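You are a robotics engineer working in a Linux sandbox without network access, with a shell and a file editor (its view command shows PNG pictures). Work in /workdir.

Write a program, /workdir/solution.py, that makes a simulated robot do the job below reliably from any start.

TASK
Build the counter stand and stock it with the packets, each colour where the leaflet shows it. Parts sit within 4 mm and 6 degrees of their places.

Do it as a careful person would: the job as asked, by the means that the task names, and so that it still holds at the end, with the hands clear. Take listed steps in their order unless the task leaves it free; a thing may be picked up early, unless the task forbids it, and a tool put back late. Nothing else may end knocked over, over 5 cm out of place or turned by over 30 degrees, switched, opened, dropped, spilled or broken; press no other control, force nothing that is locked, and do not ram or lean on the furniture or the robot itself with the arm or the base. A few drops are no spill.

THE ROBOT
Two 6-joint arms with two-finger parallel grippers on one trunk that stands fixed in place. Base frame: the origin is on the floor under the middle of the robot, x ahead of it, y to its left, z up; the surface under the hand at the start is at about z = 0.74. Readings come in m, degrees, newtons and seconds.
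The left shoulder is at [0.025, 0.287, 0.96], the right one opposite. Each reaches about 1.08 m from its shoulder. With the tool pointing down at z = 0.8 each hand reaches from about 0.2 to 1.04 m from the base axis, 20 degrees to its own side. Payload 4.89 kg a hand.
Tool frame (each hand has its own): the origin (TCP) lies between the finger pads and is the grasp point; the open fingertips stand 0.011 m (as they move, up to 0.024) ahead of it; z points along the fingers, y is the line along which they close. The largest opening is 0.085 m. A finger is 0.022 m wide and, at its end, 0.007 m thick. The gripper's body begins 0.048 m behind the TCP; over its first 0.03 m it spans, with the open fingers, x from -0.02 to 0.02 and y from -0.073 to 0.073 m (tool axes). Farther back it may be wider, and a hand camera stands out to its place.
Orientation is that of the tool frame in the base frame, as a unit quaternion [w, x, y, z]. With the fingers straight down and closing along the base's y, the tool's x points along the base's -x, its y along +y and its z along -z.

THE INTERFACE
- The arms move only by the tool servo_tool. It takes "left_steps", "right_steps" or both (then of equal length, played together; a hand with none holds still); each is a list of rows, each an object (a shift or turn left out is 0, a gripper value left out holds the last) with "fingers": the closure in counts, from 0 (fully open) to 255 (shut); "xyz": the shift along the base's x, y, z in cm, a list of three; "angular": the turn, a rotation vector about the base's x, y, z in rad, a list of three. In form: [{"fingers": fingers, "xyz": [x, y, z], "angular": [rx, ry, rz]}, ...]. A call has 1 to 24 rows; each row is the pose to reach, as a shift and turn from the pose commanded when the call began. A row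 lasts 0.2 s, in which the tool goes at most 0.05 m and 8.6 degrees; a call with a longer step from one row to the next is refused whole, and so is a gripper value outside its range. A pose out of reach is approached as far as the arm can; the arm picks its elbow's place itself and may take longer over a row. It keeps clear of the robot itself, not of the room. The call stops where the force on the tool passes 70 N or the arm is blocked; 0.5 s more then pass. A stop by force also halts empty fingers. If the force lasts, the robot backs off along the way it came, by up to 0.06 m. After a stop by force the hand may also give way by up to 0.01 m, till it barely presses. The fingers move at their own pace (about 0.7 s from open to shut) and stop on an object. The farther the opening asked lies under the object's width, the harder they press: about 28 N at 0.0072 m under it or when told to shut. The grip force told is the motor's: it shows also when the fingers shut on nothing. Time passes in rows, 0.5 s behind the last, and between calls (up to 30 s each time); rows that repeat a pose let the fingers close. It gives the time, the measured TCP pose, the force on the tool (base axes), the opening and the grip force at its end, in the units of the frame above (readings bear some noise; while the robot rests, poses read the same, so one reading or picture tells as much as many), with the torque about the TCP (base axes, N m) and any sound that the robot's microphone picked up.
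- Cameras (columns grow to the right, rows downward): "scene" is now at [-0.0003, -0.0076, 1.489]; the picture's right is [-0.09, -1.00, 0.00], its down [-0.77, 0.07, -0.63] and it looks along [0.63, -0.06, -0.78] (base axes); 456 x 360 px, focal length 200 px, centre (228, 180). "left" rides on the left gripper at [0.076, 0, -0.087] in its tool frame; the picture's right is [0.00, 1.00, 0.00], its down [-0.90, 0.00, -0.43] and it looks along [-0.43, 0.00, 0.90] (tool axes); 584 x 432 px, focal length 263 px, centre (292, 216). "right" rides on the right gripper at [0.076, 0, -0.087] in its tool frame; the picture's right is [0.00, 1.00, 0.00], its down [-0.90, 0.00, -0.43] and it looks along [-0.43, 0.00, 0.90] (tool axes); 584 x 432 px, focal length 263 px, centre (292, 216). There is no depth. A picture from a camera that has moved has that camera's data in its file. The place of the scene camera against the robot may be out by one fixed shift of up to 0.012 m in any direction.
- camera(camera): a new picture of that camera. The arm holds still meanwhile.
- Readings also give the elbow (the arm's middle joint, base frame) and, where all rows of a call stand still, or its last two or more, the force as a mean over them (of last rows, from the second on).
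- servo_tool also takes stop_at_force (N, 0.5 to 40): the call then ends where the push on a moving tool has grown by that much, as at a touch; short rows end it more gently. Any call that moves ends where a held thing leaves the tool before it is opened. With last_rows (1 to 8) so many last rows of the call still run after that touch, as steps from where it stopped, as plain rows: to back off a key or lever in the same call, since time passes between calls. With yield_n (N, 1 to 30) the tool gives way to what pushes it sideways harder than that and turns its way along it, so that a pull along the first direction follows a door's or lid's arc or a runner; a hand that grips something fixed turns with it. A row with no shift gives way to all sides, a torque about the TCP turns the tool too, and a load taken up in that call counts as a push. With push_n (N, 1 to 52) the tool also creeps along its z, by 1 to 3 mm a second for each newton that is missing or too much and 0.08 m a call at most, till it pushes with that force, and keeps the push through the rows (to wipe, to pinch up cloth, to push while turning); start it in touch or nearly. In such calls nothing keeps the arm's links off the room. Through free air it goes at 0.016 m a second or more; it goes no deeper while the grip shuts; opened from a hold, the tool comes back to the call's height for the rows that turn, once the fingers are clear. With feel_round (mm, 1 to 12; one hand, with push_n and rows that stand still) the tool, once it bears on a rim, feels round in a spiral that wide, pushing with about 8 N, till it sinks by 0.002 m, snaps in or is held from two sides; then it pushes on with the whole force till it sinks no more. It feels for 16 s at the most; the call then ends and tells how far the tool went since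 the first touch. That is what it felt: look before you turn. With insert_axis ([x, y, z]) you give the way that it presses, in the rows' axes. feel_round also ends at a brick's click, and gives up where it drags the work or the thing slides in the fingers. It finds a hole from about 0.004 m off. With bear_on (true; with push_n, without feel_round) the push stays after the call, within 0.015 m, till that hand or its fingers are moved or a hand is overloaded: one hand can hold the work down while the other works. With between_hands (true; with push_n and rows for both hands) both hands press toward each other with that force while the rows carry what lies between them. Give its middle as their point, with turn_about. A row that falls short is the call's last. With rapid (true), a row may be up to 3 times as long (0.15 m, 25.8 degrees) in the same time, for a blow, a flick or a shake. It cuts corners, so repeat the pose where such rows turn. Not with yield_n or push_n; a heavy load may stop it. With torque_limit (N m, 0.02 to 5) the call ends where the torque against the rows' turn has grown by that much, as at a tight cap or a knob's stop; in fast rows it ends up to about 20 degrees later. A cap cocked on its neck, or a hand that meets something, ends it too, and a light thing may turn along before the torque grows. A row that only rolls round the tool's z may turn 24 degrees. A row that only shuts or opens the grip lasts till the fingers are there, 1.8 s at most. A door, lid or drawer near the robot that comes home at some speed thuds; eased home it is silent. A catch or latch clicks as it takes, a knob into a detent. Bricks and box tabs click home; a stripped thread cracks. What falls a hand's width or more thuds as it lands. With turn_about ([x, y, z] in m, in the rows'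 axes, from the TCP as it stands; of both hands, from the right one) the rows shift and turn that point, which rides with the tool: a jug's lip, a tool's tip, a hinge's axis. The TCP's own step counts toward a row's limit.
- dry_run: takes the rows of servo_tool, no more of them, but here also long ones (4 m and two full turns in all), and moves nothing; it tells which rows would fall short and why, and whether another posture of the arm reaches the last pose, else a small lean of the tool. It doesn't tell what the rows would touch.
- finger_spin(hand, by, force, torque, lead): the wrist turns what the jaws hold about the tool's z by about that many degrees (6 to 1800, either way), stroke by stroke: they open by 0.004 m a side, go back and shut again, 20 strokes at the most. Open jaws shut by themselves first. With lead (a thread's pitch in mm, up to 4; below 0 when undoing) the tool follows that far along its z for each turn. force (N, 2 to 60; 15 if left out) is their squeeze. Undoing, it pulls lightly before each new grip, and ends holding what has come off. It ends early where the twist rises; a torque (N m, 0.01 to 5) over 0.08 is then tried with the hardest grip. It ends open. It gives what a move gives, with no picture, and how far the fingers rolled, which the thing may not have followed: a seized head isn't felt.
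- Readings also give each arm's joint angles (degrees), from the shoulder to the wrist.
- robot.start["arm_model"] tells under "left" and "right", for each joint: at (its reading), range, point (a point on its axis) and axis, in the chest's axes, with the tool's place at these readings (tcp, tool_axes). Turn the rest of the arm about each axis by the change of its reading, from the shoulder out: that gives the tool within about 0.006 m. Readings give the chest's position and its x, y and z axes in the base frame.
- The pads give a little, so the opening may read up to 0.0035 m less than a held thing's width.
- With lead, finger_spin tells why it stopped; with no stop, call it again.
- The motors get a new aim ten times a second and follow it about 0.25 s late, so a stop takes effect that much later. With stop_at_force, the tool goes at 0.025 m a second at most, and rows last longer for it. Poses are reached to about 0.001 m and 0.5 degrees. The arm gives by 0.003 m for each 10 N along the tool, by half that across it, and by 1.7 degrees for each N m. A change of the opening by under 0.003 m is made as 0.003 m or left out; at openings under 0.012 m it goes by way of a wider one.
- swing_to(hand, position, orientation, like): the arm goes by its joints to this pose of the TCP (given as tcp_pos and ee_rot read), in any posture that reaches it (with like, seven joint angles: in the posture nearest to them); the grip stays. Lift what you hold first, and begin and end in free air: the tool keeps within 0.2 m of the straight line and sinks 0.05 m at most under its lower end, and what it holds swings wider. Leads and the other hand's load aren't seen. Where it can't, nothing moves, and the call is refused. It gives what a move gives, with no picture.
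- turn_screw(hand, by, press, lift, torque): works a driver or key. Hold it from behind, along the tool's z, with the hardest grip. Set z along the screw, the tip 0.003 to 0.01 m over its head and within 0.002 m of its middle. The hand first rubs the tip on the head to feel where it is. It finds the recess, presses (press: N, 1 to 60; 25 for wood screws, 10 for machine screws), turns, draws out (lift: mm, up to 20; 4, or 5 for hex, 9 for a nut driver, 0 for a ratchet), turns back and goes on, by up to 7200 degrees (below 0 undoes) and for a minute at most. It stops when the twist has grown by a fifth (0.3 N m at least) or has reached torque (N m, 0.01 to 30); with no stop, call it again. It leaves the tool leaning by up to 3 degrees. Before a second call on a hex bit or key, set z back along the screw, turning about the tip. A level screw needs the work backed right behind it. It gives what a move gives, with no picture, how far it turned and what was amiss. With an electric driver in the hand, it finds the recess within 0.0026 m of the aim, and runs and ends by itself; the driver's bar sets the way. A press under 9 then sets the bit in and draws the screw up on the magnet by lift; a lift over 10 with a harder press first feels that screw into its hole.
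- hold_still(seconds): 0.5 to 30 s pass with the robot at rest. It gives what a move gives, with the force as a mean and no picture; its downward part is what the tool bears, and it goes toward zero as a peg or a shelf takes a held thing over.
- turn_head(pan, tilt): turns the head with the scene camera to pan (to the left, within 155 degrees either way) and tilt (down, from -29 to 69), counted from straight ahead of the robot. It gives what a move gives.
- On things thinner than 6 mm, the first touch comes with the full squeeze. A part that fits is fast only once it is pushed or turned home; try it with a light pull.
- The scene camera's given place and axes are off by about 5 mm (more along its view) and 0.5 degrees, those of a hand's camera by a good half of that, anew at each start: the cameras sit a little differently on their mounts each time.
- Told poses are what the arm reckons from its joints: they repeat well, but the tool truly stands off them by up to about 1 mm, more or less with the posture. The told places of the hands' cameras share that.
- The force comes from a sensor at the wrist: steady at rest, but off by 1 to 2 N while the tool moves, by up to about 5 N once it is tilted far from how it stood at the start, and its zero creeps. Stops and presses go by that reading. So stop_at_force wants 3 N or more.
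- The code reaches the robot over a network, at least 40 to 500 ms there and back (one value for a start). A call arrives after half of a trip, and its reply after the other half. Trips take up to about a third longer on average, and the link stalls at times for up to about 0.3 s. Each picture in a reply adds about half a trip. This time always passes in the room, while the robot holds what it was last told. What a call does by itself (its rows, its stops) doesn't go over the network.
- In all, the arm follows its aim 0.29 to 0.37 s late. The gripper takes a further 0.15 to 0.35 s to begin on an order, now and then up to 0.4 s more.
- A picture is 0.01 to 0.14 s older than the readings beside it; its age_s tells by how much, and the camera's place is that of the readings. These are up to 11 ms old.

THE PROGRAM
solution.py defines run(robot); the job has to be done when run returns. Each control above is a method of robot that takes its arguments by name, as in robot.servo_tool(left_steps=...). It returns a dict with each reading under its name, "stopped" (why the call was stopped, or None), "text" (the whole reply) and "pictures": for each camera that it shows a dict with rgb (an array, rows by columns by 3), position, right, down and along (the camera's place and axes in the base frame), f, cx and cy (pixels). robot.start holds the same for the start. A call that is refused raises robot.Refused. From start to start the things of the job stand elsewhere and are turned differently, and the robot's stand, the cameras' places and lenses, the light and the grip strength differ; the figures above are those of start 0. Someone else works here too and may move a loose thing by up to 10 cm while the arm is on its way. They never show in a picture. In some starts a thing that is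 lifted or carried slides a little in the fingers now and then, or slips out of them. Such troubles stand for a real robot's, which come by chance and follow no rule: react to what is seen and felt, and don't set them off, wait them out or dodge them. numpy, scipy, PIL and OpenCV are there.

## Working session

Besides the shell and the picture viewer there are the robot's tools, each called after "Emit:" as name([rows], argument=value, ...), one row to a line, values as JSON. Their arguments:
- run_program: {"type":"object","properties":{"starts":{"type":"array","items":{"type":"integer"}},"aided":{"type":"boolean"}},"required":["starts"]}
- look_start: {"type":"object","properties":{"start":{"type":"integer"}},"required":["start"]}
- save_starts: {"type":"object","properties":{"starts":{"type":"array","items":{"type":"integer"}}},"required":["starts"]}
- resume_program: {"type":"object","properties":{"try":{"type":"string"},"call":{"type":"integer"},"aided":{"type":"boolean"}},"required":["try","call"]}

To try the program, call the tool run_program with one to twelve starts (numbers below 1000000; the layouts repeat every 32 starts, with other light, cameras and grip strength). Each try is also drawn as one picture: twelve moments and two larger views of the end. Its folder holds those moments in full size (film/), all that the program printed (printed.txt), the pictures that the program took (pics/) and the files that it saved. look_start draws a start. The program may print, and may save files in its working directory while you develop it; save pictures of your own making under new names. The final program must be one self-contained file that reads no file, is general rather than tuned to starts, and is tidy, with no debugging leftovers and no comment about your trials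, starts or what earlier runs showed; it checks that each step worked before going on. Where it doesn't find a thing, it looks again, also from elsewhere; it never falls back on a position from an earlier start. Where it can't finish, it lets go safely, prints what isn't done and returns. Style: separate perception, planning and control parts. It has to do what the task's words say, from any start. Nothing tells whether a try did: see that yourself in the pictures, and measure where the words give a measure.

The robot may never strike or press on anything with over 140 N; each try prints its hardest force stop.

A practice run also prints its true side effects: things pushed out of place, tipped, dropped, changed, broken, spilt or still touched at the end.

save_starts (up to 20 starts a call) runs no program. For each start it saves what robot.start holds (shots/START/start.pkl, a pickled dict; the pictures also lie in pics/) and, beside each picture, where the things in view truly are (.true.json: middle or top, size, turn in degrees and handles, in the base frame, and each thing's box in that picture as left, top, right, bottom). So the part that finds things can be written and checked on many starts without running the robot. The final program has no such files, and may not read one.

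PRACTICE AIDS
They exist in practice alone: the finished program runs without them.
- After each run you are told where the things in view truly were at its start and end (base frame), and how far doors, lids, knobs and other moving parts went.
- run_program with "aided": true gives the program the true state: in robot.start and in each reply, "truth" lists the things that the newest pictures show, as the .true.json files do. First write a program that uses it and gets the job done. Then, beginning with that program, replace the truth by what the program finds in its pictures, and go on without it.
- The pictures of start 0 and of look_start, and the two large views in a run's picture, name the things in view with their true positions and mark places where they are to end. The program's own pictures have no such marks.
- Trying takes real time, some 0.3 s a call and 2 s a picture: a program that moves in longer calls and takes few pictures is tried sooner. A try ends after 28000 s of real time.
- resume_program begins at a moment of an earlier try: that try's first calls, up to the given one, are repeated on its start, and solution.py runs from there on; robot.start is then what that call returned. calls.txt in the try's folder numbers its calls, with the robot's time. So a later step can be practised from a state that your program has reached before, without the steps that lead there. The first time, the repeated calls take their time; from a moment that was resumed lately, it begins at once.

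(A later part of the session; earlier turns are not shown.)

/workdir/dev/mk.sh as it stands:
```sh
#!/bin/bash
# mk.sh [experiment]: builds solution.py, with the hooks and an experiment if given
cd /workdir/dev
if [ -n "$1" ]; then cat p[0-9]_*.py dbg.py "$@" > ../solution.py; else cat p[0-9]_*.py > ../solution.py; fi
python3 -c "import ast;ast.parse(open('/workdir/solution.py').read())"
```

```bash
cd /workdir; sed -n 586,660p runs/037_start444/log.txt | cut -c1-190
```

```text
 501.2 #249    view 87 right
 504.6 #250   R 12 f 0  (957.0 -194.4 900.9 yaw 74.7 lean 17.0) d [-0.08  0.08 -0.38] F [ 0.9  0.3 -0.3] w 85.3 g 0.0
 507.6 #251   R 11 f 0  (959.0 -171.2 897.8 yaw 135.0 lean 27.0) d [-0.55  0.1  -0.29] F [ 1.   0.7 -0.4] w 85.3 g 0.1
 507.6 #252    view 88 right
 507.6 #252    wide [86, 87, 88] 0.0s header  (1012.0 -223.2 754.0 yaw 13.2 lean 89.2) by [-0.18  0.21 -0.36 -0.01 -1.86  0.17] seen 317 m 0.89
 507.6 #252    fit [86, 87, 88] 0.0s
 507.6 #252        header  (954.7 -240.7 754.6 yaw -166.8 lean 89.4) by [-0.32 -0.07  0.07 -0.01  0.25 -0.01] seen 317 m 0.89
 507.6 #252    fit [86, 87, 88] 0.0s
 507.6 #252        header  (1012.1 -223.2 754.0 yaw 13.2 lean 89.2) by [-0.   -0.   -0.02  0.   -0.03 -0.02] seen 317 m 0.89
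 507.6 #252 RELAY header header
 507.6 #252 EXAMINE header
 513.5 #253   R 19 f 0  (962.6 -252.1 905.4 yaw 29.9 lean 21.1) d [ 0.62 -0.03  0.37] F [-0.6  0.3 -0.9] w 85.3 g 0.1
 513.5 #254    view 89 right
 515.8 #255   R 6 f 0  (953.8 -223.4 905.4 yaw -0.0 lean 20.9) d [-0.44 -0.23  0.37] F [ 0.4 -0.1 -0.7] w 85.3 g 0.1
 515.8 #256    view 90 right
 519.2 #257   R 12 f 0  (957.5 -194.3 900.7 yaw 74.7 lean 17.3) d [ 0.23 -0.07 -0.44] F [ 0.4  0.  -0.6] w 85.3 g 0.0
 522.3 #258   R 11 f 0  (959.8 -171.1 897.9 yaw 135.2 lean 26.8) d [-0.04 -0.12 -0.  ] F [ 0.5  0.  -0.4] w 85.3 g 0.2
 522.3 #259    view 91 right
 522.3 #259    wide [89, 90, 91] 0.0s header  (1012.1 -223.2 754.0 yaw 13.2 lean 89.4) by [ 0.04  0.04 -0.02 -0.   -0.19 -0.01] seen 317 m 0.89
 522.3 #259    fit [89, 90, 91] 0.0s
 522.3 #259        header  (954.7 -240.7 754.6 yaw -159.1 lean 90.5) by [-0.08 -0.01  0.02 -0.01  0.05  0.02] seen 317 m 0.89
 522.3 #259    fit [89, 90, 91] 0.0s
 522.3 #259        header  (1012.1 -223.1 754.0 yaw 13.2 lean 89.4) by [-0.    0.01 -0.01 -0.   -0.01  0.  ] seen 317 m 0.89
 522.3 #259 RELAY header header
 522.3 #259 DRAG 
 528.3 #260   R 17 f 255  (986.6 -228.9 814.6 yaw 45.0 lean 14.8) d [ 0.09 -0.09  0.25] F [-0.9  0.1 -0.6] w 0.0 g 17.4
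 528.3 #261    view 92 right
 528.3 #261    fit [92] 0.0s
 528.3 #261        header  (1012.1 -222.6 754.1 yaw 13.2 lean 89.5) by [-0.02  0.46 -0.19 -0.06 -0.06  0.01] seen 101 m 0.86
 529.7 #262   R 2 f None  (986.6 -228.8 814.6 yaw 45.1 lean 14.6) d [ 0.1  -0.52  0.27] F [-0.9  0.  -0.5] w 0.0 g 16.9
 531.5 #263   R 5 f None  (986.7 -227.7 792.1 yaw 45.1 lean 15.1) d [0.18 0.59 0.29] F [-0.3 -0.3 -0.6] w 0.0 g 17.8
 534.9 #264   R 13 f None {'stop_at_force': 3} (986.8 -228.0 785.4 yaw 45.1 lean 15.1) d [0.28 0.29 0.09] F [-0.5 -1.   0.2] M [0.11, 0.0, 0.03] w 0.0 g 16.9
 537.4 #265   R 12 f None {'stop_at_force': 3} (986.8 -228.7 782.1 yaw 45.1 lean 15.1) d [ 0.28 -0.41  6.09] F [-0.7 -1.   1. ] M [0.07, -0.01, 0.02] w 0.0 g 17.6 stopped in row 9 (right han
 542.8 #266   R 23 f None {'push_n': 4} (960.6 -164.6 781.5 yaw 45.0 lean 15.1) d [ 0.64 -0.08 -0.59] F [-0.1 -1.8  3.7] M [0.04, 0.01, 0.01] w 0.0 g 14.2
 544.4 #267   R 4 f None  (960.1 -163.6 806.8 yaw 45.1 lean 15.1) d [-0.5   1.   -1.23] F [-0.3 -0.2 -1.2] w 0.0 g 17.5
 544.4 #267 EXAMINE header
 546.5 #268   R 6 f 0  (935.2 -186.7 903.9 yaw 30.1 lean 21.1) d [-0.01  0.65 -1.18] F [-0.3 -0.8 -0.8] w 85.3 g 0.0
 546.5 #269    view 93 right
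 548.9 #270   R 6 f 0  (927.8 -157.7 904.8 yaw -0.1 lean 21.0) d [ 0.33  0.74 -0.28] F [ 0.7  0.3 -1.1] w 85.3 g 0.1
 548.9 #271    view 94 right
 552.7 #272   R 14 f 0  (936.2 -144.9 929.6 yaw 82.8 lean 14.5) d [-0.44  0.29 -0.37] F [ 0.   0.4 -0.5] w 85.3 g 0.1
 556.1 #273   R 13 f 0  (943.5 -134.5 908.1 yaw 149.8 lean 17.1) d [-0.51  0.12 -0.47] F [ 0.   0.2 -0.4] w 85.3 g 0.1
 556.1 #274    view 95 right
 556.1 #274    wide [93, 94, 95] 0.0s header  (985.8 -159.9 749.7 yaw 15.9 lean 89.6) by [-4.23 -1.81 -0.11  0.43 -0.13  2.28] seen 358 m 0.89
 556.1 #274    fit [93, 94, 95] 0.0s
 556.1 #274        header  (928.6 -177.8 750.1 yaw -161.1 lean 90.5) by [-0.04 -0.06  0.05 -0.04 -0.04 -0.05] seen 358 m 0.89
 556.1 #274    fit [93, 94, 95] 0.0s
 556.1 #274        header  (986.0 -159.6 747.1 yaw 16.7 lean 89.7) by [ 0.14  0.23 -0.32 -0.47  0.25 -0.32] seen 357 m 0.79
 556.1 #274 RELAY header header
 556.1 #274 TAKE 
 556.1 #274 PARK right
 560.8 #275   R 13 f None  (666.2 -347.1 980.8 yaw 66.8 lean 9.6) d [-0.14 -0.26 -0.07] F [ 0.4  0.5 -0.1] w 85.3 g 0.0
 564.0 #276   R 12 f None  (439.4 -519.8 1039.8 yaw 0.2 lean 0.2) d [-0.6  0.2 -0.2] F [-0.2  0.4 -0.9] w 85.3 g 0.1
 567.5 #277   L 13 f 48  (712.7 198.8 917.7 yaw 56.4 lean 27.1) d [ 0.05 -0.63  0.08] F [0.  0.1 0.1] w 69.3 g 0.0
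 570.9 #278   L 13 f 48  (935.0 -94.0 792.8 yaw 107.0 lean 44.4) d [-0.07  0.81  0.12] F [ 0.2  0.7 -0.2] w 69.3 g 0.0
 570.9 #279    view 96 left
 570.9 #279    fit [96] 0.0s
 570.9 #279        header  (984.8 -159.2 747.2 yaw 16.9 lean 89.7) by [ 0.03  0.75  1.02  0.37  0.1  -0.11] seen 112 m 0.96
 572.3 #280   L 2 f None  (933.5 -94.6 792.7 yaw 107.6 lean 44.4) d [-0.05  0.13 -0.21] F [ 0.4  0.7 -0.3] w 69.3 g 0.0
 574.5 #281   L 7 f None {'stop_at_force': 5} (933.7 -94.9 768.1 yaw 107.6 lean 44.4) d [ 0.3  -0.13  0.66] F [1.2 0.3 1.2] M [-0.09, 0.02, -0.02] w 68.8 g 0.1
 576.8 #282   L 1 f 255  (933.5 -94.9 767.6 yaw 107.6 lean 44.4) d [ 0.1  -0.13  0.16] F [0.1 1.1 0.1] w 60.0 g 23.5
 578.8 #283   L 6 f None  (933.4 -95.1 807.6 yaw 107.6 lean 44.3) d [-0.   -0.33  0.16] F [ 0.   0.7 -1.6] w 60.0 g 22.4
 578.8 #283 SET_DOWN 
 578.8 #283 LINE_UP  
 578.8 #284    view 97 left
 578.8 #284    wide [97] 0.0s header left (42.8 -29.9 67.6 yaw 44.4 lean 90.1) by [ 2.   -1.13  0.09 -0.19 -0.12 -0.79] seen 98 m 1.00
 578.8 #284    fit [97] 0.1s
 578.8 #284        header left (42.9 -29.9 67.6 yaw 44.5 lean 90.0) by [ 0.04 -0.    0.   -0.01 -0.08 -0.  ] seen 98 m 1.00
 578.8 #284        base  (754.9 -215.2 740.1 yaw 0.0 lean 0.1) by [-0.31 -0.27 -0.56 -0.05  0.14  0.  ] seen 212 m 0.54
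 578.8 #284        post  (119.9 84.6 10.0 yaw 0.0 lean 0.5) by [ 0.05 -0.03  0.   -0.23  0.04 -0.  ] seen 54 m 0.89
 578.8 #284 WITHDRAW left
 578.8 #284 GOAL_FOR 
 578.8 #284 CAN_SET 
 578.8 #284 HALTING_HEIGHT  
 587.9 #285   L 13 f None  (718.7 -62.9 982.5 yaw 82.7 lean 16.1) d [ 0.52  0.4  -0.  ] F [ 0.   0.1 -1.2] w 60.0 g 22.1
```

```bash
cd /workdir; cat dev/p9_a_survey.py
```

```text
# =====================================================================================
# The job, first part: getting to know the table, and looking for things again.
# =====================================================================================

LOOKOUTS = [(1, 0.37, 1.02), (-1, 0.48, 0.52), (-1, 0.35, 0.33), (-1, 0.2, 0.34), (1, 0.48, 0.82)]
MORE_LOOKOUTS = [(1, 0.22, 0.9), (1, 0.25, 0.66), (1, 0.5, 1.08), (-1, 0.5, 0.3), (-1, 0.3, 0.6)]


class Survey:
    """Finds the table and the things on it, learns how the hands' cameras sit, and reads the leaflet."""

    def __init__(self, crew):
        self.crew, self.scene = crew, crew.scene
        self.views, self.close_ups, self.spare = [], [], []

    def carry_out(self):
        self.scene.corner = self.table_corner()
        try:
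            self.take_stock(LOOKOUTS, MORE_LOOKOUTS)
        except Setback as setback:
            print(f"Looking again: {setback}")
            self.take_stock(LOOKOUTS + MORE_LOOKOUTS, ())

    def take_stock(self, lookouts, spare):
        """Finds all things afresh, from these lookouts and, if need be, from the spare ones."""
        scene, room = self.scene, [Body(ROOM, shift(*self.scene.corner, TABLE)), Body(TRUNK, shift())]
        scene.base, scene.loose, scene.fixtures = None, [], room + [Body(UNKNOWN, room[0].pose)]
        for hand in self.crew.hands:
            hand.camera.error = np.eye(4)
        self.views, self.spare = self.look_out(lookouts), list(spare)
        scene.base, = self.find(BASE, 1, TABLE)
        self.calibrate()
        for shape, count in ((SHELF, 2), (SIDE, 2), (HEADER, 1), (POST, 2)):
            scene.loose += sorted(self.find(shape, count, TRAY_FLOOR), key=lambda body: body.pose[1, 3])
        for _ in range(2):
            self.furnish(room)
            fit({body: sigmas(2, 2, 0.3, 0.05, 0.05, 1.5) for body in scene.loose}, self.views, scene.bodies())
        self.furnish(room)
        scene.cloths = find_cloths(self.views, scene.area)
        for shape in PACKETS:
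            found = self.find(shape, 3, TRAY_FLOOR)
            scene.loose += found + [Body(shape, scene.packet_tray.pose, lost=True) for _ in range(3 - len(found))]

    def furnish(self, room):
        """Stands the parts upright, and sets their holders, their trays and the leaflet around them."""
        scene = self.scene
        for body in scene.loose:
            yaw = np.degrees(np.arctan2(body.pose[1, 0], body.pose[0, 0]))
            body.pose = upright(*body.centre[:2], TRAY_FLOOR, wrap(yaw, body.shape.period or 360))
        side, header = (moved(next(body.pose for body in scene.loose if body.shape is shape), z=TABLE - TRAY_FLOOR)
                        for shape in (SIDE, HEADER))
        scene.packet_tray = Body(PACKET_TRAY, header @ shift(-0.13))
        scene.leaflet = Body(LEAFLET, shift(*header[:3, 3]) @ shift(0.035, -0.04) @ turn("y", 26))
        scene.fixtures = room + [scene.packet_tray, scene.leaflet, Body(PARTS_TRAY, side @ shift(0.058, -0.082))]
        scene.fixtures += [Body(HOLDERS[body.shape], body.pose) for body in scene.loose if body.shape in HOLDERS]

    def table_corner(self):
        robot, camera = self.crew.robot, Camera("scene")
        corner = find_table(View(camera, robot.start["pictures"]["scene"]))
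        for tilt in (55, 45):
            if corner is None:
                robot.turn_head(pan=0, tilt=tilt)
                corner = find_table(View(camera, robot.camera(camera="scene")["pictures"]["scene"]))
        if corner is None:
            raise Setback("the table was not found")
        return corner

    def look_out(self, lookouts):
        """Pictures from high above the table, each by the hand of a side at a place from the table's corner."""
        views, corner = [], self.scene.corner
        for side, x, y in lookouts:
            hand = self.crew.hands[side < 0]
            if hand.load is None:
                self.crew.travel(hand, shift(min(corner[0] + x, 0.72), corner[1] + y, 1.07) @ DOWN, OPEN)
                views.append(self.crew.look(hand))
        return views

    def find(self, shape, count, floor):
        """That many bodies that stand on the floor, with more pictures if need be. Packets may be left for later."""
        scene = self.scene
        while True:
            if shape in PACKETS:
                covers = [body for body in scene.things() if body.shape not in PACKETS] + [scene.leaflet]
                found = find_packets(shape, self.views, [floor], scene.area, covers=covers)[:count]
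            else:
                guesses = upright_guesses(shape, self.views, floor, scene.area, 4 + 3 * count)
                found = find_parts(shape, guesses, sigmas(5, 5, 2, 1, 1, 4), self.views, count, scene.things())
            if len(found) == count or shape in PACKETS and not self.spare:
                return found
            if not self.spare:
                raise Setback(f"a {shape.name} was not found")
            self.views += self.look_out([self.spare.pop(0)])

    def calibrate(self):
        """Fits the cameras' errors to pictures of the base, which stands level on the table."""
        base = self.scene.base
        fit_widely(base, sigmas(5, 5, 1, 0.3, 0.3, 2), self.views, (), sway=ROUGH)
        base.pose = upright(*base.pose[:2, 3], TABLE, yaw_of(base.pose))
        for hand in self.crew.hands:
            wishes = [(hand.side * heading, slant) for heading, slant in ((45, 10), (-35, 45), (-110, 20))]
            self.views += self.crew.inspect(base.centre[None], 0.32, wishes, hand)
        fit({base: sigmas(5, 5, 0.7, 0.1, 0.1, 1)}, self.views, reaches=(8, 6, 5, 4, 3, 3, 2),
            cameras=[hand.camera for hand in self.crew.hands])
        if base.matched < 0.7:
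            raise Setback("the pictures of the base don't agree")

    def read_leaflet(self):
        """The places of the packets."""
        leaflet = self.scene.leaflet
        panel = apply(leaflet.pose @ LEAFLET_FACE, lattice(np.array([0.12, 0.03, 0.004]), [0.19, 0.1, 0.004], 0.04))
        for distance, *wish in ((0.28, -15, 40), (0.24, -35, 45), (0.34, 0, 50), (0.28, -30, 25)):
            for view in self.crew.inspect(panel, distance, [wish]):
                rows = read_panel(view, leaflet)
                if rows is not None:
                    return pockets(rows)
        raise Setback("the leaflet could not be read")

    def examine(self, body):
        """Measures from close by how the body lies; tells whether it is there, and else counts it as lost."""
        body.lost = False
        body.lost = not (self.examine_packet(body) if body.shape in PACKETS else self.examine_part(body))
        return not body.lost

    def examine_part(self, body):
        skin, others = apply(body.pose, body.shape.skin), self.scene.bodies(body)
        heading, apart = (broad_side(skin), 20) if body.shape.tint is CRIMSON else (0, 40)
        fallen = lean_of(body.pose) > 10
        wishes = [(heading + apart, 38), (heading - apart, 38)] + [(heading, 0)] * fallen
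        views = self.close_ups = self.crew.inspect(skin[::len(skin) // 20], 0.26, wishes)
        fit_widely(body, sigmas(4, 4, 3, 1.5, 1.5, 1.5), views, others)
        if body.matched < 0.5:
            return False
        if fallen:
            body.pose = right_way_round(body, sigmas(4, 4, 4, 1, 1, 1), views, others).pose
        if fallen and body.shape is POST:
            body.pose = by_its_ends(body, views, self.scene.things(body) + self.scene.holders)
            fit({body: sigmas(3, 3, 1, 2, 2)}, views, others)
            body.pose = body.pose @ turn("z", np.degrees(np.arctan2(-body.pose[2, 0], body.pose[2, 1])))
        self.scene.settle(body)
        fit({body: play_at_rest(body)}, views, others)
        return True

    def examine_packet(self, body):
        views = self.close_ups = self.crew.inspect(body.centre[None], 0.18, [(0, 35), (0, 0)])
        floors = body.centre[2] - FILM_HEIGHT + np.arange(-0.006, 0.007, 0.003)
        found = views and find_packets(body.shape, views, floors, around(body.centre, 0.02), self.scene.things(body))
        if not found:
            return False
        body.pose = found[0].pose @ turn("z", yaw_of(body.pose))
        fit_packet(body, views)
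        body.pose = body.pose @ turn("z", film_yaw(body, views))
        self.scene.settle(body)
        return body.matched + found[0].matched > 1.1

    def seek(self, body):
        """Finds a lost body again, around its last place or else all over the table; tells whether it did."""
        last, spot = body.pose, np.r_[np.clip(body.centre[:2], *self.scene.area), TABLE + 0.04]
        views = self.crew.inspect(spot[None], 0.34, [(70, 35), (0, 35), (-70, 35), (0, 0)])
        area = np.clip(around(spot, 0.27), *self.scene.area)
        for lookouts in ((), LOOKOUTS + MORE_LOOKOUTS):
            views += self.look_out(lookouts)
            for likely in self.identify(body.shape, views, self.scene.area if lookouts else area) if views else ():
                body.pose = likely.pose
                self.scene.settle(body)
                if self.examine(body):
                    return True
            body.pose = last
        return False

    def identify(self, shape, views, area):
        """The likeliest bodies of the shape, other than the known ones, that the views show in the area."""
        scene, known = self.scene, self.scene.things()
        if shape in PACKETS:
            covers = [body for body in known if body.shape.tint is CRIMSON] + [scene.leaflet]
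            found = find_packets(shape, views, TABLE + np.arange(0.002, 0.12, 0.006), area, known, covers)[:20]
            for body in found:
                likeness = body.matched
                fit({body: sigmas(3, 3, 4, 15, 15)}, views, scene.bodies(), sway=ROUGH / 3)
                body.matched = (body.matched + likeness) / 2
            return sorted((body for body in found if body.matched > 0.5), key=lambda body: -body.merit)[:3]
        if shape is BASE:
            top = next((scene.mounted[place] for place in SHELVES[::-1] if place in scene.mounted), scene.base)
            guesses = upright_guesses(top.shape, views, top.lying[2, 3], area, 8)
            poses = [pose @ turn("z", yaw) @ inverse(top.lying) @ scene.base.pose
                     for (_, pose), yaw in product(guesses, (0, 180))]
            return [Body(shape, pose) for pose in poses if gap(pose, scene.base.pose)[1] < 40][:3]
        guesses = tumbled_guesses(shape, views, area, known + scene.holders * (shape is POST) + [scene.leaflet], 10)
        found = find_parts(shape, guesses, sigmas(5, 5, 5, 4, 4, 4), views, 3, known + scene.holders, scene.fixtures)
        if shape is not POST:
            for body in found:
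                fit_tumbled(body, views, scene.bodies())
            found.sort(key=lambda body: -body.merit)
        return [body for body in found if all(overlap(body, other) < 0.4 for other in known)]

    def check_stand(self):
        """Looks the stand over from both sides, and fits all of it to what shows."""
        middle = apply(self.scene.base.pose, [[0.01, 0, 0.07]])
        views = [view for hand in self.crew.hands if hand.load is None
                 for view in self.crew.inspect(middle, 0.3, [(-50 * hand.side, 45), (0, 15)], hand)]
        loosened = {body: 3 * play for body, play in self.scene.stand().items()}
        fit(loosened, views, self.scene.bodies(), sway=ROUGH / 3)
```

```bash
cd /workdir/dev; ./mk.sh; cd ..; awk 'length>120' solution.py; wc -l solution.py; python3 -m pyflakes solution.py 2>&1 | head; grep -nE "pickle|open\(|truth|debug|TODO" solution.py | head
```

```text
2503 solution.py
python3.13: No module named pyflakes
```

Emit:
run_program(starts=[5101,5102,5104,5105,5107,5108,5110,5111,5113,5114,5116,5117])

```text
start 5101: the program ran to its end; ended at 1107 s after 561 calls; force stops 0; side effects: none; picture: runs/038_start5101/film.png
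truly, at the start (base frame, m): stand base middle [0.662, -0.12, 0.761], turned -92.0 degrees; stepped side middle [0.61, 0.337, 0.791], turned -90.0 degrees; pocket shelf middle [0.67, 0.213, 0.751], turned 0.0 degrees; sign post middle [0.76, 0.337, 0.81], turned -90.0 degrees; stepped side middle [0.61, 0.297, 0.791], turned -90.0 degrees; pocket shelf middle [0.67, 0.11, 0.751], turned 0.0 degrees; sign post middle [0.76, 0.297, 0.81], turned -90.0 degrees; header sign middle [0.805, -0.415, 0.774], turned -90.0 degrees; shop packet middle [0.439, -0.333, 0.749], turned -64.0 degrees; shop packet middle [0.729, -0.317, 0.753], turned 114.0 degrees; shop packet middle [0.479, -0.526, 0.749], turned -5.0 degrees; shop packet middle [0.647, -0.5, 0.753], turned -95.0 degrees; shop packet middle [0.565, -0.33, 0.753], turned -90.0 degrees; shop packet middle [0.647, -0.415, 0.753], turned -85.0 degrees; shop packet middle [0.729, -0.5, 0.753], turned -95.0 degrees; shop packet middle [0.647, -0.33, 0.753], turned -90.0 degrees
truly, at the end (base frame, m): stand base middle [0.662, -0.12, 0.761], turned -92.0 degrees; stepped side middle [0.69, -0.004, 0.79], turned -92.0 degrees; pocket shelf middle [0.724, -0.122, 0.831], turned -92.0 degrees; sign post middle [0.785, -0.039, 0.82], turned -92.0 degrees; stepped side middle [0.681, -0.238, 0.79], turned -92.0 degrees; pocket shelf middle [0.646, -0.12, 0.796], turned 88.0 degrees; sign post middle [0.779, -0.209, 0.82], turned -93.0 degrees; header sign middle [0.781, -0.124, 0.899], turned -92.0 degrees; shop packet middle [0.646, -0.119, 0.802], turned -92.0 degrees; shop packet middle [0.727, -0.054, 0.837], turned 88.0 degrees; shop packet middle [0.567, -0.188, 0.763], turned 90.0 degrees; shop packet middle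 [0.648, -0.047, 0.802], turned -92.0 degrees; shop packet middle [0.571, -0.047, 0.763], turned -94.0 degrees; shop packet middle [0.725, -0.12, 0.837], turned -93.0 degrees; shop packet middle [0.568, -0.115, 0.763], turned -92.0 degrees; shop packet middle [0.645, -0.189, 0.802], turned -93.0 degrees
right post: the post has slid too far in the fingers
The stand is built and stocked.

start 5102: the program ran to its end; ended at 814 s after 486 calls; force stops 0; side effects: none; picture: runs/038_start5102/film.png
truly, at the start (base frame, m): stand base middle [0.655, -0.115, 0.761], turned -90.0 degrees; stepped side middle [0.61, 0.337, 0.791], turned -90.0 degrees; pocket shelf middle [0.67, 0.213, 0.751], turned 0.0 degrees; stepped side middle [0.61, 0.297, 0.791], turned -90.0 degrees; pocket shelf middle [0.67, 0.11, 0.751], turned 0.0 degrees; sign post middle [0.76, 0.297, 0.81], turned -90.0 degrees; header sign middle [0.805, -0.415, 0.774], turned -90.0 degrees; shop packet middle [0.462, -0.422, 0.749], turned 116.0 degrees; shop packet middle [0.729, -0.329, 0.753], turned -90.0 degrees; shop packet middle [0.565, -0.414, 0.753], turned -85.0 degrees; shop packet middle [0.647, -0.499, 0.753], turned -95.0 degrees; shop packet middle [0.565, -0.329, 0.753], turned -90.0 degrees; shop packet middle [0.647, -0.414, 0.753], turned -85.0 degrees; shop packet middle [0.729, -0.499, 0.753], turned -95.0 degrees; shop packet middle [0.647, -0.329, 0.753], turned -90.0 degrees; shop packet middle [0.729, -0.414, 0.753], turned -85.0 degrees
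truly, at the end (base frame, m): stand base middle [0.655, -0.115, 0.761], turned -90.0 degrees; stepped side middle [0.678, 0.002, 0.79], turned -90.0 degrees; pocket shelf middle [0.717, -0.115, 0.831], turned -90.0 degrees; sign post middle [0.775, -0.029, 0.82], turned -105.0 degrees; stepped side middle [0.678, -0.232, 0.79], turned -90.0 degrees; pocket shelf middle [0.639, -0.115, 0.796], turned 90.0 degrees; sign post middle [0.775, -0.199, 0.82], turned -150.0 degrees; header sign middle [0.775, -0.114, 0.899], turned -90.0 degrees; shop packet middle [0.561, -0.045, 0.763], turned 90.0 degrees; shop packet middle [0.715, -0.184, 0.837], turned -90.0 degrees; shop packet middle [0.639, -0.113, 0.802], turned -90.0 degrees; shop packet middle [0.638, -0.043, 0.802], turned -91.0 degrees; shop packet middle [0.561, -0.182, 0.763], turned -89.0 degrees; shop packet middle [0.716, -0.114, 0.837], turned -89.0 degrees; shop packet middle [0.716, -0.042, 0.837], turned -91.0 degrees; shop packet middle [0.639, -0.184, 0.802], turned -90.0 degrees
The stand is built and stocked.

start 5104: the program ran to its end; ended at 1064 s after 520 calls; force stops 0; side effects: none; picture: runs/038_start5104/film.png
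truly, at the start (base frame, m): stand base middle [0.605, -0.154, 0.761], turned -90.0 degrees; stepped side middle [0.568, 0.288, 0.791], turned -90.0 degrees; pocket shelf middle [0.627, 0.164, 0.751], turned 0.0 degrees; sign post middle [0.718, 0.287, 0.81], turned -90.0 degrees; stepped side middle [0.568, 0.248, 0.791], turned -90.0 degrees; pocket shelf middle [0.626, 0.061, 0.751], turned 0.0 degrees; sign post middle [0.718, 0.247, 0.81], turned -90.0 degrees; header sign middle [0.755, -0.465, 0.774], turned -90.0 degrees; shop packet middle [0.429, -0.459, 0.75], turned -72.0 degrees; shop packet middle [0.679, -0.379, 0.753], turned -90.0 degrees; shop packet middle [0.321, -0.54, 0.749], turned -136.0 degrees; shop packet middle [0.597, -0.549, 0.753], turned -95.0 degrees; shop packet middle [0.515, -0.411, 0.753], turned 101.0 degrees; shop packet middle [0.597, -0.464, 0.753], turned -85.0 degrees; shop packet middle [0.679, -0.549, 0.753], turned -95.0 degrees; shop packet middle [0.597, -0.379, 0.753], turned -90.0 degrees
truly, at the end (base frame, m): stand base middle [0.605, -0.154, 0.761], turned -90.0 degrees; stepped side middle [0.628, -0.037, 0.79], turned -90.0 degrees; pocket shelf middle [0.668, -0.154, 0.831], turned -90.0 degrees; sign post middle [0.725, -0.069, 0.82], turned -90.0 degrees; stepped side middle [0.629, -0.271, 0.79], turned -90.0 degrees; pocket shelf middle [0.589, -0.154, 0.796], turned -90.0 degrees; sign post middle [0.726, -0.239, 0.82], turned -120.0 degrees; header sign middle [0.725, -0.154, 0.899], turned -90.0 degrees; shop packet middle [0.511, -0.085, 0.763], turned -90.0 degrees; shop packet middle [0.667, -0.222, 0.837], turned -88.0 degrees; shop packet middle [0.511, -0.225, 0.763], turned -90.0 degrees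; shop packet middle [0.588, -0.084, 0.802], turned -90.0 degrees; shop packet middle [0.59, -0.155, 0.802], turned 90.0 degrees; shop packet middle [0.667, -0.151, 0.837], turned -90.0 degrees; shop packet middle [0.666, -0.085, 0.837], turned -90.0 degrees; shop packet middle [0.589, -0.222, 0.802], turned -89.0 degrees
The stand is built and stocked.

start 5105: the program ran to its end; ended at 938 s after 548 calls; force stops 0; side effects: none; picture: runs/038_start5105/film.png
truly, at the start (base frame, m): stand base middle [0.714, -0.015, 0.761], turned -90.0 degrees; stepped side middle [0.66, 0.437, 0.791], turned -90.0 degrees; pocket shelf middle [0.72, 0.313, 0.751], turned 0.0 degrees; sign post middle [0.81, 0.437, 0.81], turned -90.0 degrees; stepped side middle [0.66, 0.397, 0.791], turned -90.0 degrees; pocket shelf middle [0.72, 0.21, 0.751], turned 0.0 degrees; sign post middle [0.81, 0.397, 0.81], turned -90.0 degrees; header sign middle [0.855, -0.315, 0.774], turned -90.0 degrees; shop packet middle [0.608, -0.483, 0.75], turned 103.0 degrees; shop packet middle [0.779, -0.23, 0.753], turned -90.0 degrees; shop packet middle [0.454, -0.371, 0.749], turned 69.0 degrees; shop packet middle [0.707, -0.413, 0.753], turned 179.0 degrees; shop packet middle [0.615, -0.23, 0.753], turned -90.0 degrees; shop packet middle [0.697, -0.315, 0.753], turned -85.0 degrees; shop packet middle [0.794, -0.415, 0.753], turned -20.0 degrees; shop packet middle [0.697, -0.23, 0.753], turned -90.0 degrees
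truly, at the end (base frame, m): stand base middle [0.715, -0.016, 0.761], turned -90.0 degrees; stepped side middle [0.739, 0.101, 0.79], turned -90.0 degrees; pocket shelf middle [0.777, -0.017, 0.831], turned -91.0 degrees; sign post middle [0.835, 0.069, 0.82], turned -91.0 degrees; stepped side middle [0.737, -0.133, 0.79], turned -90.0 degrees; pocket shelf middle [0.699, -0.016, 0.796], turned 90.0 degrees; sign post middle [0.834, -0.102, 0.82], turned -121.0 degrees; header sign middle [0.834, -0.016, 0.899], turned -90.0 degrees; shop packet middle [0.621, 0.054, 0.763], turned 89.0 degrees; shop packet middle [0.776, -0.084, 0.837], turned -91.0 degrees; shop packet middle [0.621, -0.085, 0.763], turned 89.0 degrees; shop packet middle [0.701, 0.055, 0.802], turned 89.0 degrees; shop packet middle [0.698, -0.015, 0.802], turned -90.0 degrees; shop packet middle [0.698, -0.084, 0.802], turned -91.0 degrees; shop packet middle [0.777, 0.054, 0.837], turned -92.0 degrees; shop packet middle [0.776, -0.014, 0.837], turned -92.0 degrees
The stand is built and stocked.

start 5107: the program ran to its end; ended at 955 s after 489 calls; force stops 0; side effects: none; picture: runs/038_start5107/film.png
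truly, at the start (base frame, m): stand base middle [0.667, -0.068, 0.761], turned -92.0 degrees; stepped side middle [0.606, 0.384, 0.791], turned -88.0 degrees; pocket shelf middle [0.67, 0.262, 0.751], turned 2.0 degrees; sign post middle [0.755, 0.389, 0.81], turned -88.0 degrees; stepped side middle [0.607, 0.344, 0.791], turned -88.0 degrees; pocket shelf middle [0.674, 0.159, 0.751], turned 2.0 degrees; sign post middle [0.757, 0.349, 0.81], turned -88.0 degrees; header sign middle [0.805, -0.365, 0.774], turned -90.0 degrees; shop packet middle [0.565, -0.45, 0.753], turned -95.0 degrees; shop packet middle [0.729, -0.28, 0.753], turned -90.0 degrees; shop packet middle [0.422, -0.357, 0.749], turned -112.0 degrees; shop packet middle [0.647, -0.45, 0.753], turned -95.0 degrees; shop packet middle [0.565, -0.28, 0.753], turned -90.0 degrees; shop packet middle [0.647, -0.365, 0.753], turned -85.0 degrees; shop packet middle [0.729, -0.45, 0.753], turned -95.0 degrees; shop packet middle [0.647, -0.28, 0.753], turned -90.0 degrees
truly, at the end (base frame, m): stand base middle [0.667, -0.068, 0.761], turned -92.0 degrees; stepped side middle [0.695, 0.047, 0.79], turned -92.0 degrees; pocket shelf middle [0.728, -0.072, 0.831], turned -93.0 degrees; sign post middle [0.79, 0.012, 0.82], turned -91.0 degrees; stepped side middle [0.685, -0.187, 0.79], turned -92.0 degrees; pocket shelf middle [0.65, -0.068, 0.796], turned 87.0 degrees; sign post middle [0.783, -0.158, 0.82], turned -60.0 degrees; header sign middle [0.786, -0.072, 0.899], turned -92.0 degrees; shop packet middle [0.569, -0.133, 0.763], turned -92.0 degrees; shop packet middle [0.725, -0.14, 0.837], turned -92.0 degrees; shop packet middle [0.576, 0.005, 0.763], turned -93.0 degrees; shop packet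 middle [0.654, 0.004, 0.802], turned -92.0 degrees; shop packet middle [0.65, -0.066, 0.802], turned -93.0 degrees; shop packet middle [0.729, -0.07, 0.837], turned -93.0 degrees; shop packet middle [0.731, 0.0, 0.837], turned -92.0 degrees; shop packet middle [0.649, -0.137, 0.802], turned -91.0 degrees
The stand is built and stocked.

start 5108: the program ran to its end; ended at 1038 s after 589 calls; force stops 0; side effects: none; picture: runs/038_start5108/film.png
truly, at the start (base frame, m): stand base middle [0.655, -0.115, 0.761], turned -90.0 degrees; stepped side middle [0.61, 0.337, 0.791], turned -90.0 degrees; pocket shelf middle [0.646, 0.216, 0.751], turned 163.0 degrees; sign post middle [0.76, 0.337, 0.81], turned -90.0 degrees; stepped side middle [0.61, 0.297, 0.791], turned -90.0 degrees; pocket shelf middle [0.67, 0.11, 0.751], turned 0.0 degrees; sign post middle [0.76, 0.297, 0.81], turned -90.0 degrees; header sign middle [0.805, -0.415, 0.774], turned -90.0 degrees; shop packet middle [0.456, -0.577, 0.749], turned -42.0 degrees; shop packet middle [0.729, -0.33, 0.753], turned -90.0 degrees; shop packet middle [0.547, -0.443, 0.753], turned 8.0 degrees; shop packet middle [0.647, -0.5, 0.753], turned -95.0 degrees; shop packet middle [0.547, -0.364, 0.753], turned -82.0 degrees; shop packet middle [0.647, -0.415, 0.753], turned -85.0 degrees; shop packet middle [0.729, -0.5, 0.753], turned -95.0 degrees; shop packet middle [0.647, -0.33, 0.753], turned -90.0 degrees
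truly, at the end (base frame, m): stand base middle [0.655, -0.115, 0.761], turned -90.0 degrees; stepped side middle [0.678, 0.002, 0.79], turned -90.0 degrees; pocket shelf middle [0.717, -0.115, 0.831], turned 90.0 degrees; sign post middle [0.775, -0.03, 0.82], turned -90.0 degrees; stepped side middle [0.678, -0.232, 0.79], turned -90.0 degrees; pocket shelf middle [0.639, -0.115, 0.796], turned 90.0 degrees; sign post middle [0.775, -0.2, 0.82], turned -150.0 degrees; header sign middle [0.774, -0.115, 0.899], turned -90.0 degrees; shop packet middle [0.561, -0.185, 0.763], turned -91.0 degrees; shop packet middle [0.717, -0.042, 0.837], turned -89.0 degrees; shop packet middle [0.64, -0.116, 0.802], turned 90.0 degrees; shop packet middle [0.717, -0.118, 0.837], turned -91.0 degrees; shop packet middle [0.561, -0.044, 0.763], turned -90.0 degrees; shop packet middle [0.638, -0.184, 0.802], turned -90.0 degrees; shop packet middle [0.561, -0.115, 0.763], turned -92.0 degrees; shop packet middle [0.639, -0.043, 0.802], turned -88.0 degrees
The stand is built and stocked.

start 5110: the program ran to its end; ended at 1015 s after 571 calls; force stops 1, the hardest at 70 N; side effects: none; picture: runs/038_start5110/film.png
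truly, at the start (base frame, m): stand base middle [0.615, -0.067, 0.761], turned -87.0 degrees; stepped side middle [0.57, 0.393, 0.791], turned -90.0 degrees; pocket shelf middle [0.631, 0.269, 0.751], turned 0.0 degrees; sign post middle [0.72, 0.394, 0.81], turned -90.0 degrees; stepped side middle [0.57, 0.353, 0.791], turned -90.0 degrees; pocket shelf middle [0.632, 0.166, 0.751], turned 0.0 degrees; sign post middle [0.72, 0.354, 0.81], turned -90.0 degrees; header sign middle [0.742, -0.365, 0.774], turned -88.0 degrees; shop packet middle [0.506, -0.459, 0.753], turned -93.0 degrees; shop packet middle [0.677, -0.283, 0.753], turned -107.0 degrees; shop packet middle [0.502, -0.374, 0.753], turned -83.0 degrees; shop packet middle [0.588, -0.456, 0.753], turned -93.0 degrees; shop packet middle [0.423, -0.433, 0.749], turned -4.0 degrees; shop packet middle [0.584, -0.371, 0.753], turned -83.0 degrees; shop packet middle [0.67, -0.453, 0.753], turned -93.0 degrees; shop packet middle [0.581, -0.286, 0.753], turned -88.0 degrees
truly, at the end (base frame, m): stand base middle [0.615, -0.067, 0.761], turned -87.0 degrees; stepped side middle [0.631, 0.051, 0.79], turned -87.0 degrees; pocket shelf middle [0.677, -0.064, 0.831], turned -86.0 degrees; sign post middle [0.73, 0.025, 0.82], turned -101.0 degrees; stepped side middle [0.645, -0.183, 0.79], turned -87.0 degrees; pocket shelf middle [0.599, -0.069, 0.796], turned -87.0 degrees; sign post middle [0.74, -0.146, 0.82], turned -116.0 degrees; header sign middle [0.735, -0.06, 0.899], turned -87.0 degrees; shop packet middle [0.599, -0.068, 0.802], turned -85.0 degrees; shop packet middle [0.68, -0.131, 0.837], turned -87.0 degrees; shop packet middle [0.516, -0.001, 0.763], turned -86.0 degrees; shop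 packet middle [0.595, 0.002, 0.802], turned -86.0 degrees; shop packet middle [0.525, -0.141, 0.763], turned -87.0 degrees; shop packet middle [0.676, -0.063, 0.837], turned -87.0 degrees; shop packet middle [0.673, 0.008, 0.837], turned -84.0 degrees; shop packet middle [0.604, -0.138, 0.802], turned -87.0 degrees
left post: the left hand stopped in row 6 (left hand): the force on the tool passed its limit at 70 N (the readings are from after the stop); the commanded pose is now the measured one
The stand is built and stocked.

start 5111: the program ran to its end; ended at 1133 s after 520 calls; force stops 0; side effects: none; picture: runs/038_start5111/film.png
truly, at the start (base frame, m): stand base middle [0.61, -0.229, 0.761], turned -91.0 degrees; stepped side middle [0.557, 0.233, 0.791], turned -86.0 degrees; pocket shelf middle [0.625, 0.113, 0.751], turned 4.0 degrees; sign post middle [0.707, 0.243, 0.81], turned -86.0 degrees; stepped side middle [0.56, 0.193, 0.791], turned -86.0 degrees; pocket shelf middle [0.632, 0.01, 0.751], turned 4.0 degrees; sign post middle [0.71, 0.203, 0.81], turned -86.0 degrees; header sign middle [0.755, -0.515, 0.774], turned -90.0 degrees; shop packet middle [0.407, -0.664, 0.749], turned -82.0 degrees; shop packet middle [0.679, -0.429, 0.753], turned -90.0 degrees; shop packet middle [0.378, -0.432, 0.749], turned -13.0 degrees; shop packet middle [0.597, -0.599, 0.753], turned -95.0 degrees; shop packet middle [0.515, -0.429, 0.753], turned -90.0 degrees; shop packet middle [0.597, -0.514, 0.753], turned -85.0 degrees; shop packet middle [0.679, -0.599, 0.753], turned -95.0 degrees; shop packet middle [0.597, -0.429, 0.753], turned -90.0 degrees
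truly, at the end (base frame, m): stand base middle [0.611, -0.229, 0.761], turned -91.0 degrees; stepped side middle [0.635, -0.112, 0.79], turned -91.0 degrees; pocket shelf middle [0.673, -0.23, 0.831], turned 89.0 degrees; sign post middle [0.731, -0.146, 0.82], turned -79.0 degrees; stepped side middle [0.632, -0.346, 0.79], turned -90.0 degrees; pocket shelf middle [0.595, -0.229, 0.796], turned 89.0 degrees; sign post middle [0.729, -0.315, 0.82], turned -87.0 degrees; header sign middle [0.73, -0.23, 0.899], turned -91.0 degrees; shop packet middle [0.516, -0.296, 0.763], turned -92.0 degrees; shop packet middle [0.671, -0.3, 0.837], turned -91.0 degrees; shop packet middle [0.518, -0.158, 0.763], turned 89.0 degrees; shop packet middle [0.672, -0.23, 0.837], turned -90.0 degrees; shop packet middle [0.594, -0.227, 0.802], turned -91.0 degrees; shop packet middle [0.594, -0.299, 0.802], turned -91.0 degrees; shop packet middle [0.673, -0.158, 0.837], turned -93.0 degrees; shop packet middle [0.594, -0.158, 0.802], turned -91.0 degrees
The stand is built and stocked.

start 5113: the program ran to its end; ended at 1108 s after 516 calls; force stops 0; side effects: none; picture: runs/038_start5113/film.png
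truly, at the start (base frame, m): stand base middle [0.655, -0.115, 0.761], turned -90.0 degrees; stepped side middle [0.622, 0.346, 0.791], turned -96.0 degrees; pocket shelf middle [0.669, 0.216, 0.751], turned -6.0 degrees; sign post middle [0.771, 0.33, 0.81], turned -96.0 degrees; stepped side middle [0.618, 0.306, 0.791], turned -96.0 degrees; pocket shelf middle [0.658, 0.114, 0.751], turned -6.0 degrees; sign post middle [0.767, 0.29, 0.81], turned -96.0 degrees; header sign middle [0.805, -0.415, 0.774], turned -90.0 degrees; shop packet middle [0.453, -0.343, 0.749], turned 177.0 degrees; shop packet middle [0.868, -0.196, 0.749], turned -178.0 degrees; shop packet middle [0.565, -0.415, 0.753], turned -85.0 degrees; shop packet middle [0.647, -0.5, 0.753], turned -95.0 degrees; shop packet middle [0.565, -0.33, 0.753], turned -90.0 degrees; shop packet middle [0.647, -0.415, 0.753], turned -85.0 degrees; shop packet middle [0.729, -0.5, 0.753], turned -95.0 degrees; shop packet middle [0.647, -0.33, 0.753], turned -90.0 degrees
truly, at the end (base frame, m): stand base middle [0.655, -0.116, 0.761], turned -90.0 degrees; stepped side middle [0.679, 0.001, 0.79], turned -90.0 degrees; pocket shelf middle [0.718, -0.116, 0.831], turned -90.0 degrees; sign post middle [0.775, -0.031, 0.82], turned -97.0 degrees; stepped side middle [0.678, -0.233, 0.79], turned -90.0 degrees; pocket shelf middle [0.639, -0.116, 0.796], turned -90.0 degrees; sign post middle [0.774, -0.202, 0.82], turned -129.0 degrees; header sign middle [0.774, -0.116, 0.899], turned -90.0 degrees; shop packet middle [0.56, -0.047, 0.763], turned 91.0 degrees; shop packet middle [0.717, -0.044, 0.837], turned -90.0 degrees; shop packet middle [0.559, -0.184, 0.763], turned -91.0 degrees;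 shop packet middle [0.639, -0.045, 0.802], turned -90.0 degrees; shop packet middle [0.639, -0.115, 0.802], turned -89.0 degrees; shop packet middle [0.717, -0.115, 0.837], turned -89.0 degrees; shop packet middle [0.561, -0.115, 0.763], turned -90.0 degrees; shop packet middle [0.639, -0.183, 0.802], turned -90.0 degrees
The stand is built and stocked.

start 5114: the program ran to its end; ended at 1050 s after 541 calls; force stops 0; side effects: none; picture: runs/038_start5114/film.png
truly, at the start (base frame, m): stand base middle [0.705, -0.015, 0.761], turned -90.0 degrees; stepped side middle [0.711, 0.441, 0.791], turned -96.0 degrees; pocket shelf middle [0.758, 0.311, 0.751], turned -6.0 degrees; sign post middle [0.86, 0.425, 0.81], turned -96.0 degrees; stepped side middle [0.707, 0.401, 0.791], turned -96.0 degrees; pocket shelf middle [0.747, 0.209, 0.751], turned -6.0 degrees; sign post middle [0.856, 0.386, 0.81], turned -96.0 degrees; header sign middle [0.84, -0.314, 0.774], turned -89.0 degrees; shop packet middle [0.601, -0.402, 0.753], turned -94.0 degrees; shop packet middle [0.762, -0.23, 0.753], turned -89.0 degrees; shop packet middle [0.6, -0.317, 0.753], turned -84.0 degrees; shop packet middle [0.679, -0.421, 0.753], turned 178.0 degrees; shop packet middle [0.513, -0.255, 0.75], turned -70.0 degrees; shop packet middle [0.682, -0.316, 0.753], turned -84.0 degrees; shop packet middle [0.765, -0.4, 0.753], turned -94.0 degrees; shop packet middle [0.68, -0.231, 0.753], turned -89.0 degrees
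truly, at the end (base frame, m): stand base middle [0.705, -0.015, 0.761], turned -90.0 degrees; stepped side middle [0.728, 0.102, 0.79], turned -90.0 degrees; pocket shelf middle [0.767, -0.016, 0.831], turned -90.0 degrees; sign post middle [0.825, 0.07, 0.82], turned -110.0 degrees; stepped side middle [0.729, -0.132, 0.79], turned -90.0 degrees; pocket shelf middle [0.69, -0.015, 0.796], turned -90.0 degrees; sign post middle [0.825, -0.1, 0.82], turned -143.0 degrees; header sign middle [0.824, -0.015, 0.899], turned -90.0 degrees; shop packet middle [0.688, -0.014, 0.802], turned -88.0 degrees; shop packet middle [0.765, -0.084, 0.837], turned -90.0 degrees; shop packet middle [0.61, -0.084, 0.763], turned -90.0 degrees; shop packet middle [0.689, 0.056, 0.802], turned 88.0 degrees; shop packet middle [0.612, 0.055, 0.763], turned -94.0 degrees; shop packet middle [0.767, -0.013, 0.837], turned -91.0 degrees; shop packet middle [0.767, 0.055, 0.837], turned -91.0 degrees; shop packet middle [0.689, -0.085, 0.802], turned -87.0 degrees
right post: the post has slid too far in the fingers
The stand is built and stocked.

start 5116: the program ran to its end; ended at 1020 s after 553 calls; force stops 0; side effects: none; picture: runs/038_start5116/film.png
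truly, at the start (base frame, m): stand base middle [0.755, -0.215, 0.761], turned -90.0 degrees; stepped side middle [0.709, 0.237, 0.791], turned -88.0 degrees; pocket shelf middle [0.773, 0.115, 0.751], turned 2.0 degrees; sign post middle [0.859, 0.242, 0.81], turned -88.0 degrees; stepped side middle [0.711, 0.197, 0.791], turned -88.0 degrees; pocket shelf middle [0.777, 0.012, 0.751], turned 2.0 degrees; sign post middle [0.86, 0.202, 0.81], turned -88.0 degrees; header sign middle [0.905, -0.515, 0.774], turned -90.0 degrees; shop packet middle [0.665, -0.599, 0.753], turned -95.0 degrees; shop packet middle [0.853, -0.412, 0.753], turned -174.0 degrees; shop packet middle [0.563, -0.553, 0.749], turned -175.0 degrees; shop packet middle [0.747, -0.599, 0.753], turned -95.0 degrees; shop packet middle [0.665, -0.429, 0.753], turned -90.0 degrees; shop packet middle [0.747, -0.514, 0.753], turned -85.0 degrees; shop packet middle [0.829, -0.599, 0.753], turned -95.0 degrees; shop packet middle [0.747, -0.429, 0.753], turned -90.0 degrees
truly, at the end (base frame, m): stand base middle [0.755, -0.215, 0.761], turned -90.0 degrees; stepped side middle [0.778, -0.098, 0.79], turned -90.0 degrees; pocket shelf middle [0.816, -0.215, 0.831], turned 90.0 degrees; sign post middle [0.875, -0.13, 0.82], turned -81.0 degrees; stepped side middle [0.778, -0.332, 0.79], turned -90.0 degrees; pocket shelf middle [0.738, -0.215, 0.796], turned -90.0 degrees; sign post middle [0.875, -0.3, 0.82], turned -117.0 degrees; header sign middle [0.875, -0.214, 0.899], turned -91.0 degrees; shop packet middle [0.738, -0.215, 0.802], turned -89.0 degrees; shop packet middle [0.816, -0.144, 0.837], turned -87.0 degrees; shop packet middle [0.66, -0.143, 0.763], turned -90.0 degrees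; shop packet middle [0.739, -0.144, 0.802], turned -91.0 degrees; shop packet middle [0.659, -0.284, 0.763], turned -90.0 degrees; shop packet middle [0.738, -0.283, 0.802], turned -91.0 degrees; shop packet middle [0.661, -0.215, 0.763], turned -91.0 degrees; shop packet middle [0.816, -0.213, 0.837], turned -90.0 degrees
The stand is built and stocked.

start 5117: the program ran to its end; ended at 980 s after 505 calls; force stops 0; side effects: none; picture: runs/038_start5117/film.png
truly, at the start (base frame, m): stand base middle [0.655, -0.115, 0.761], turned -90.0 degrees; stepped side middle [0.669, 0.343, 0.791], turned -93.0 degrees; pocket shelf middle [0.722, 0.217, 0.751], turned -3.0 degrees; sign post middle [0.819, 0.336, 0.81], turned -93.0 degrees; stepped side middle [0.667, 0.303, 0.791], turned -93.0 degrees; pocket shelf middle [0.717, 0.114, 0.751], turned -3.0 degrees; sign post middle [0.817, 0.296, 0.81], turned -93.0 degrees; header sign middle [0.805, -0.415, 0.774], turned -90.0 degrees; shop packet middle [0.45, -0.536, 0.749], turned -37.0 degrees; shop packet middle [0.729, -0.33, 0.753], turned -90.0 degrees; shop packet middle [0.565, -0.415, 0.753], turned -85.0 degrees; shop packet middle [0.647, -0.5, 0.753], turned -95.0 degrees; shop packet middle [0.406, -0.375, 0.749], turned -161.0 degrees; shop packet middle [0.647, -0.415, 0.753], turned -85.0 degrees; shop packet middle [0.729, -0.5, 0.753], turned -95.0 degrees; shop packet middle [0.647, -0.33, 0.753], turned -90.0 degrees
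truly, at the end (base frame, m): stand base middle [0.655, -0.115, 0.761], turned -90.0 degrees; stepped side middle [0.679, 0.002, 0.79], turned -90.0 degrees; pocket shelf middle [0.718, -0.115, 0.831], turned -90.0 degrees; sign post middle [0.775, -0.03, 0.82], turned -93.0 degrees; stepped side middle [0.679, -0.232, 0.79], turned -90.0 degrees; pocket shelf middle [0.64, -0.115, 0.796], turned -90.0 degrees; sign post middle [0.775, -0.2, 0.82], turned -153.0 degrees; header sign middle [0.775, -0.115, 0.899], turned -90.0 degrees; shop packet middle [0.561, -0.044, 0.763], turned -90.0 degrees; shop packet middle [0.715, -0.185, 0.837], turned -91.0 degrees; shop packet middle [0.639, -0.115, 0.802], turned -90.0 degrees; shop packet middle [0.717, -0.115, 0.837], turned -91.0 degrees; shop packet middle [0.56, -0.185, 0.763], turned -91.0 degrees; shop packet middle [0.639, -0.185, 0.802], turned -91.0 degrees; shop packet middle [0.717, -0.047, 0.837], turned -91.0 degrees; shop packet middle [0.638, -0.044, 0.802], turned -90.0 degrees
The stand is built and stocked.
```

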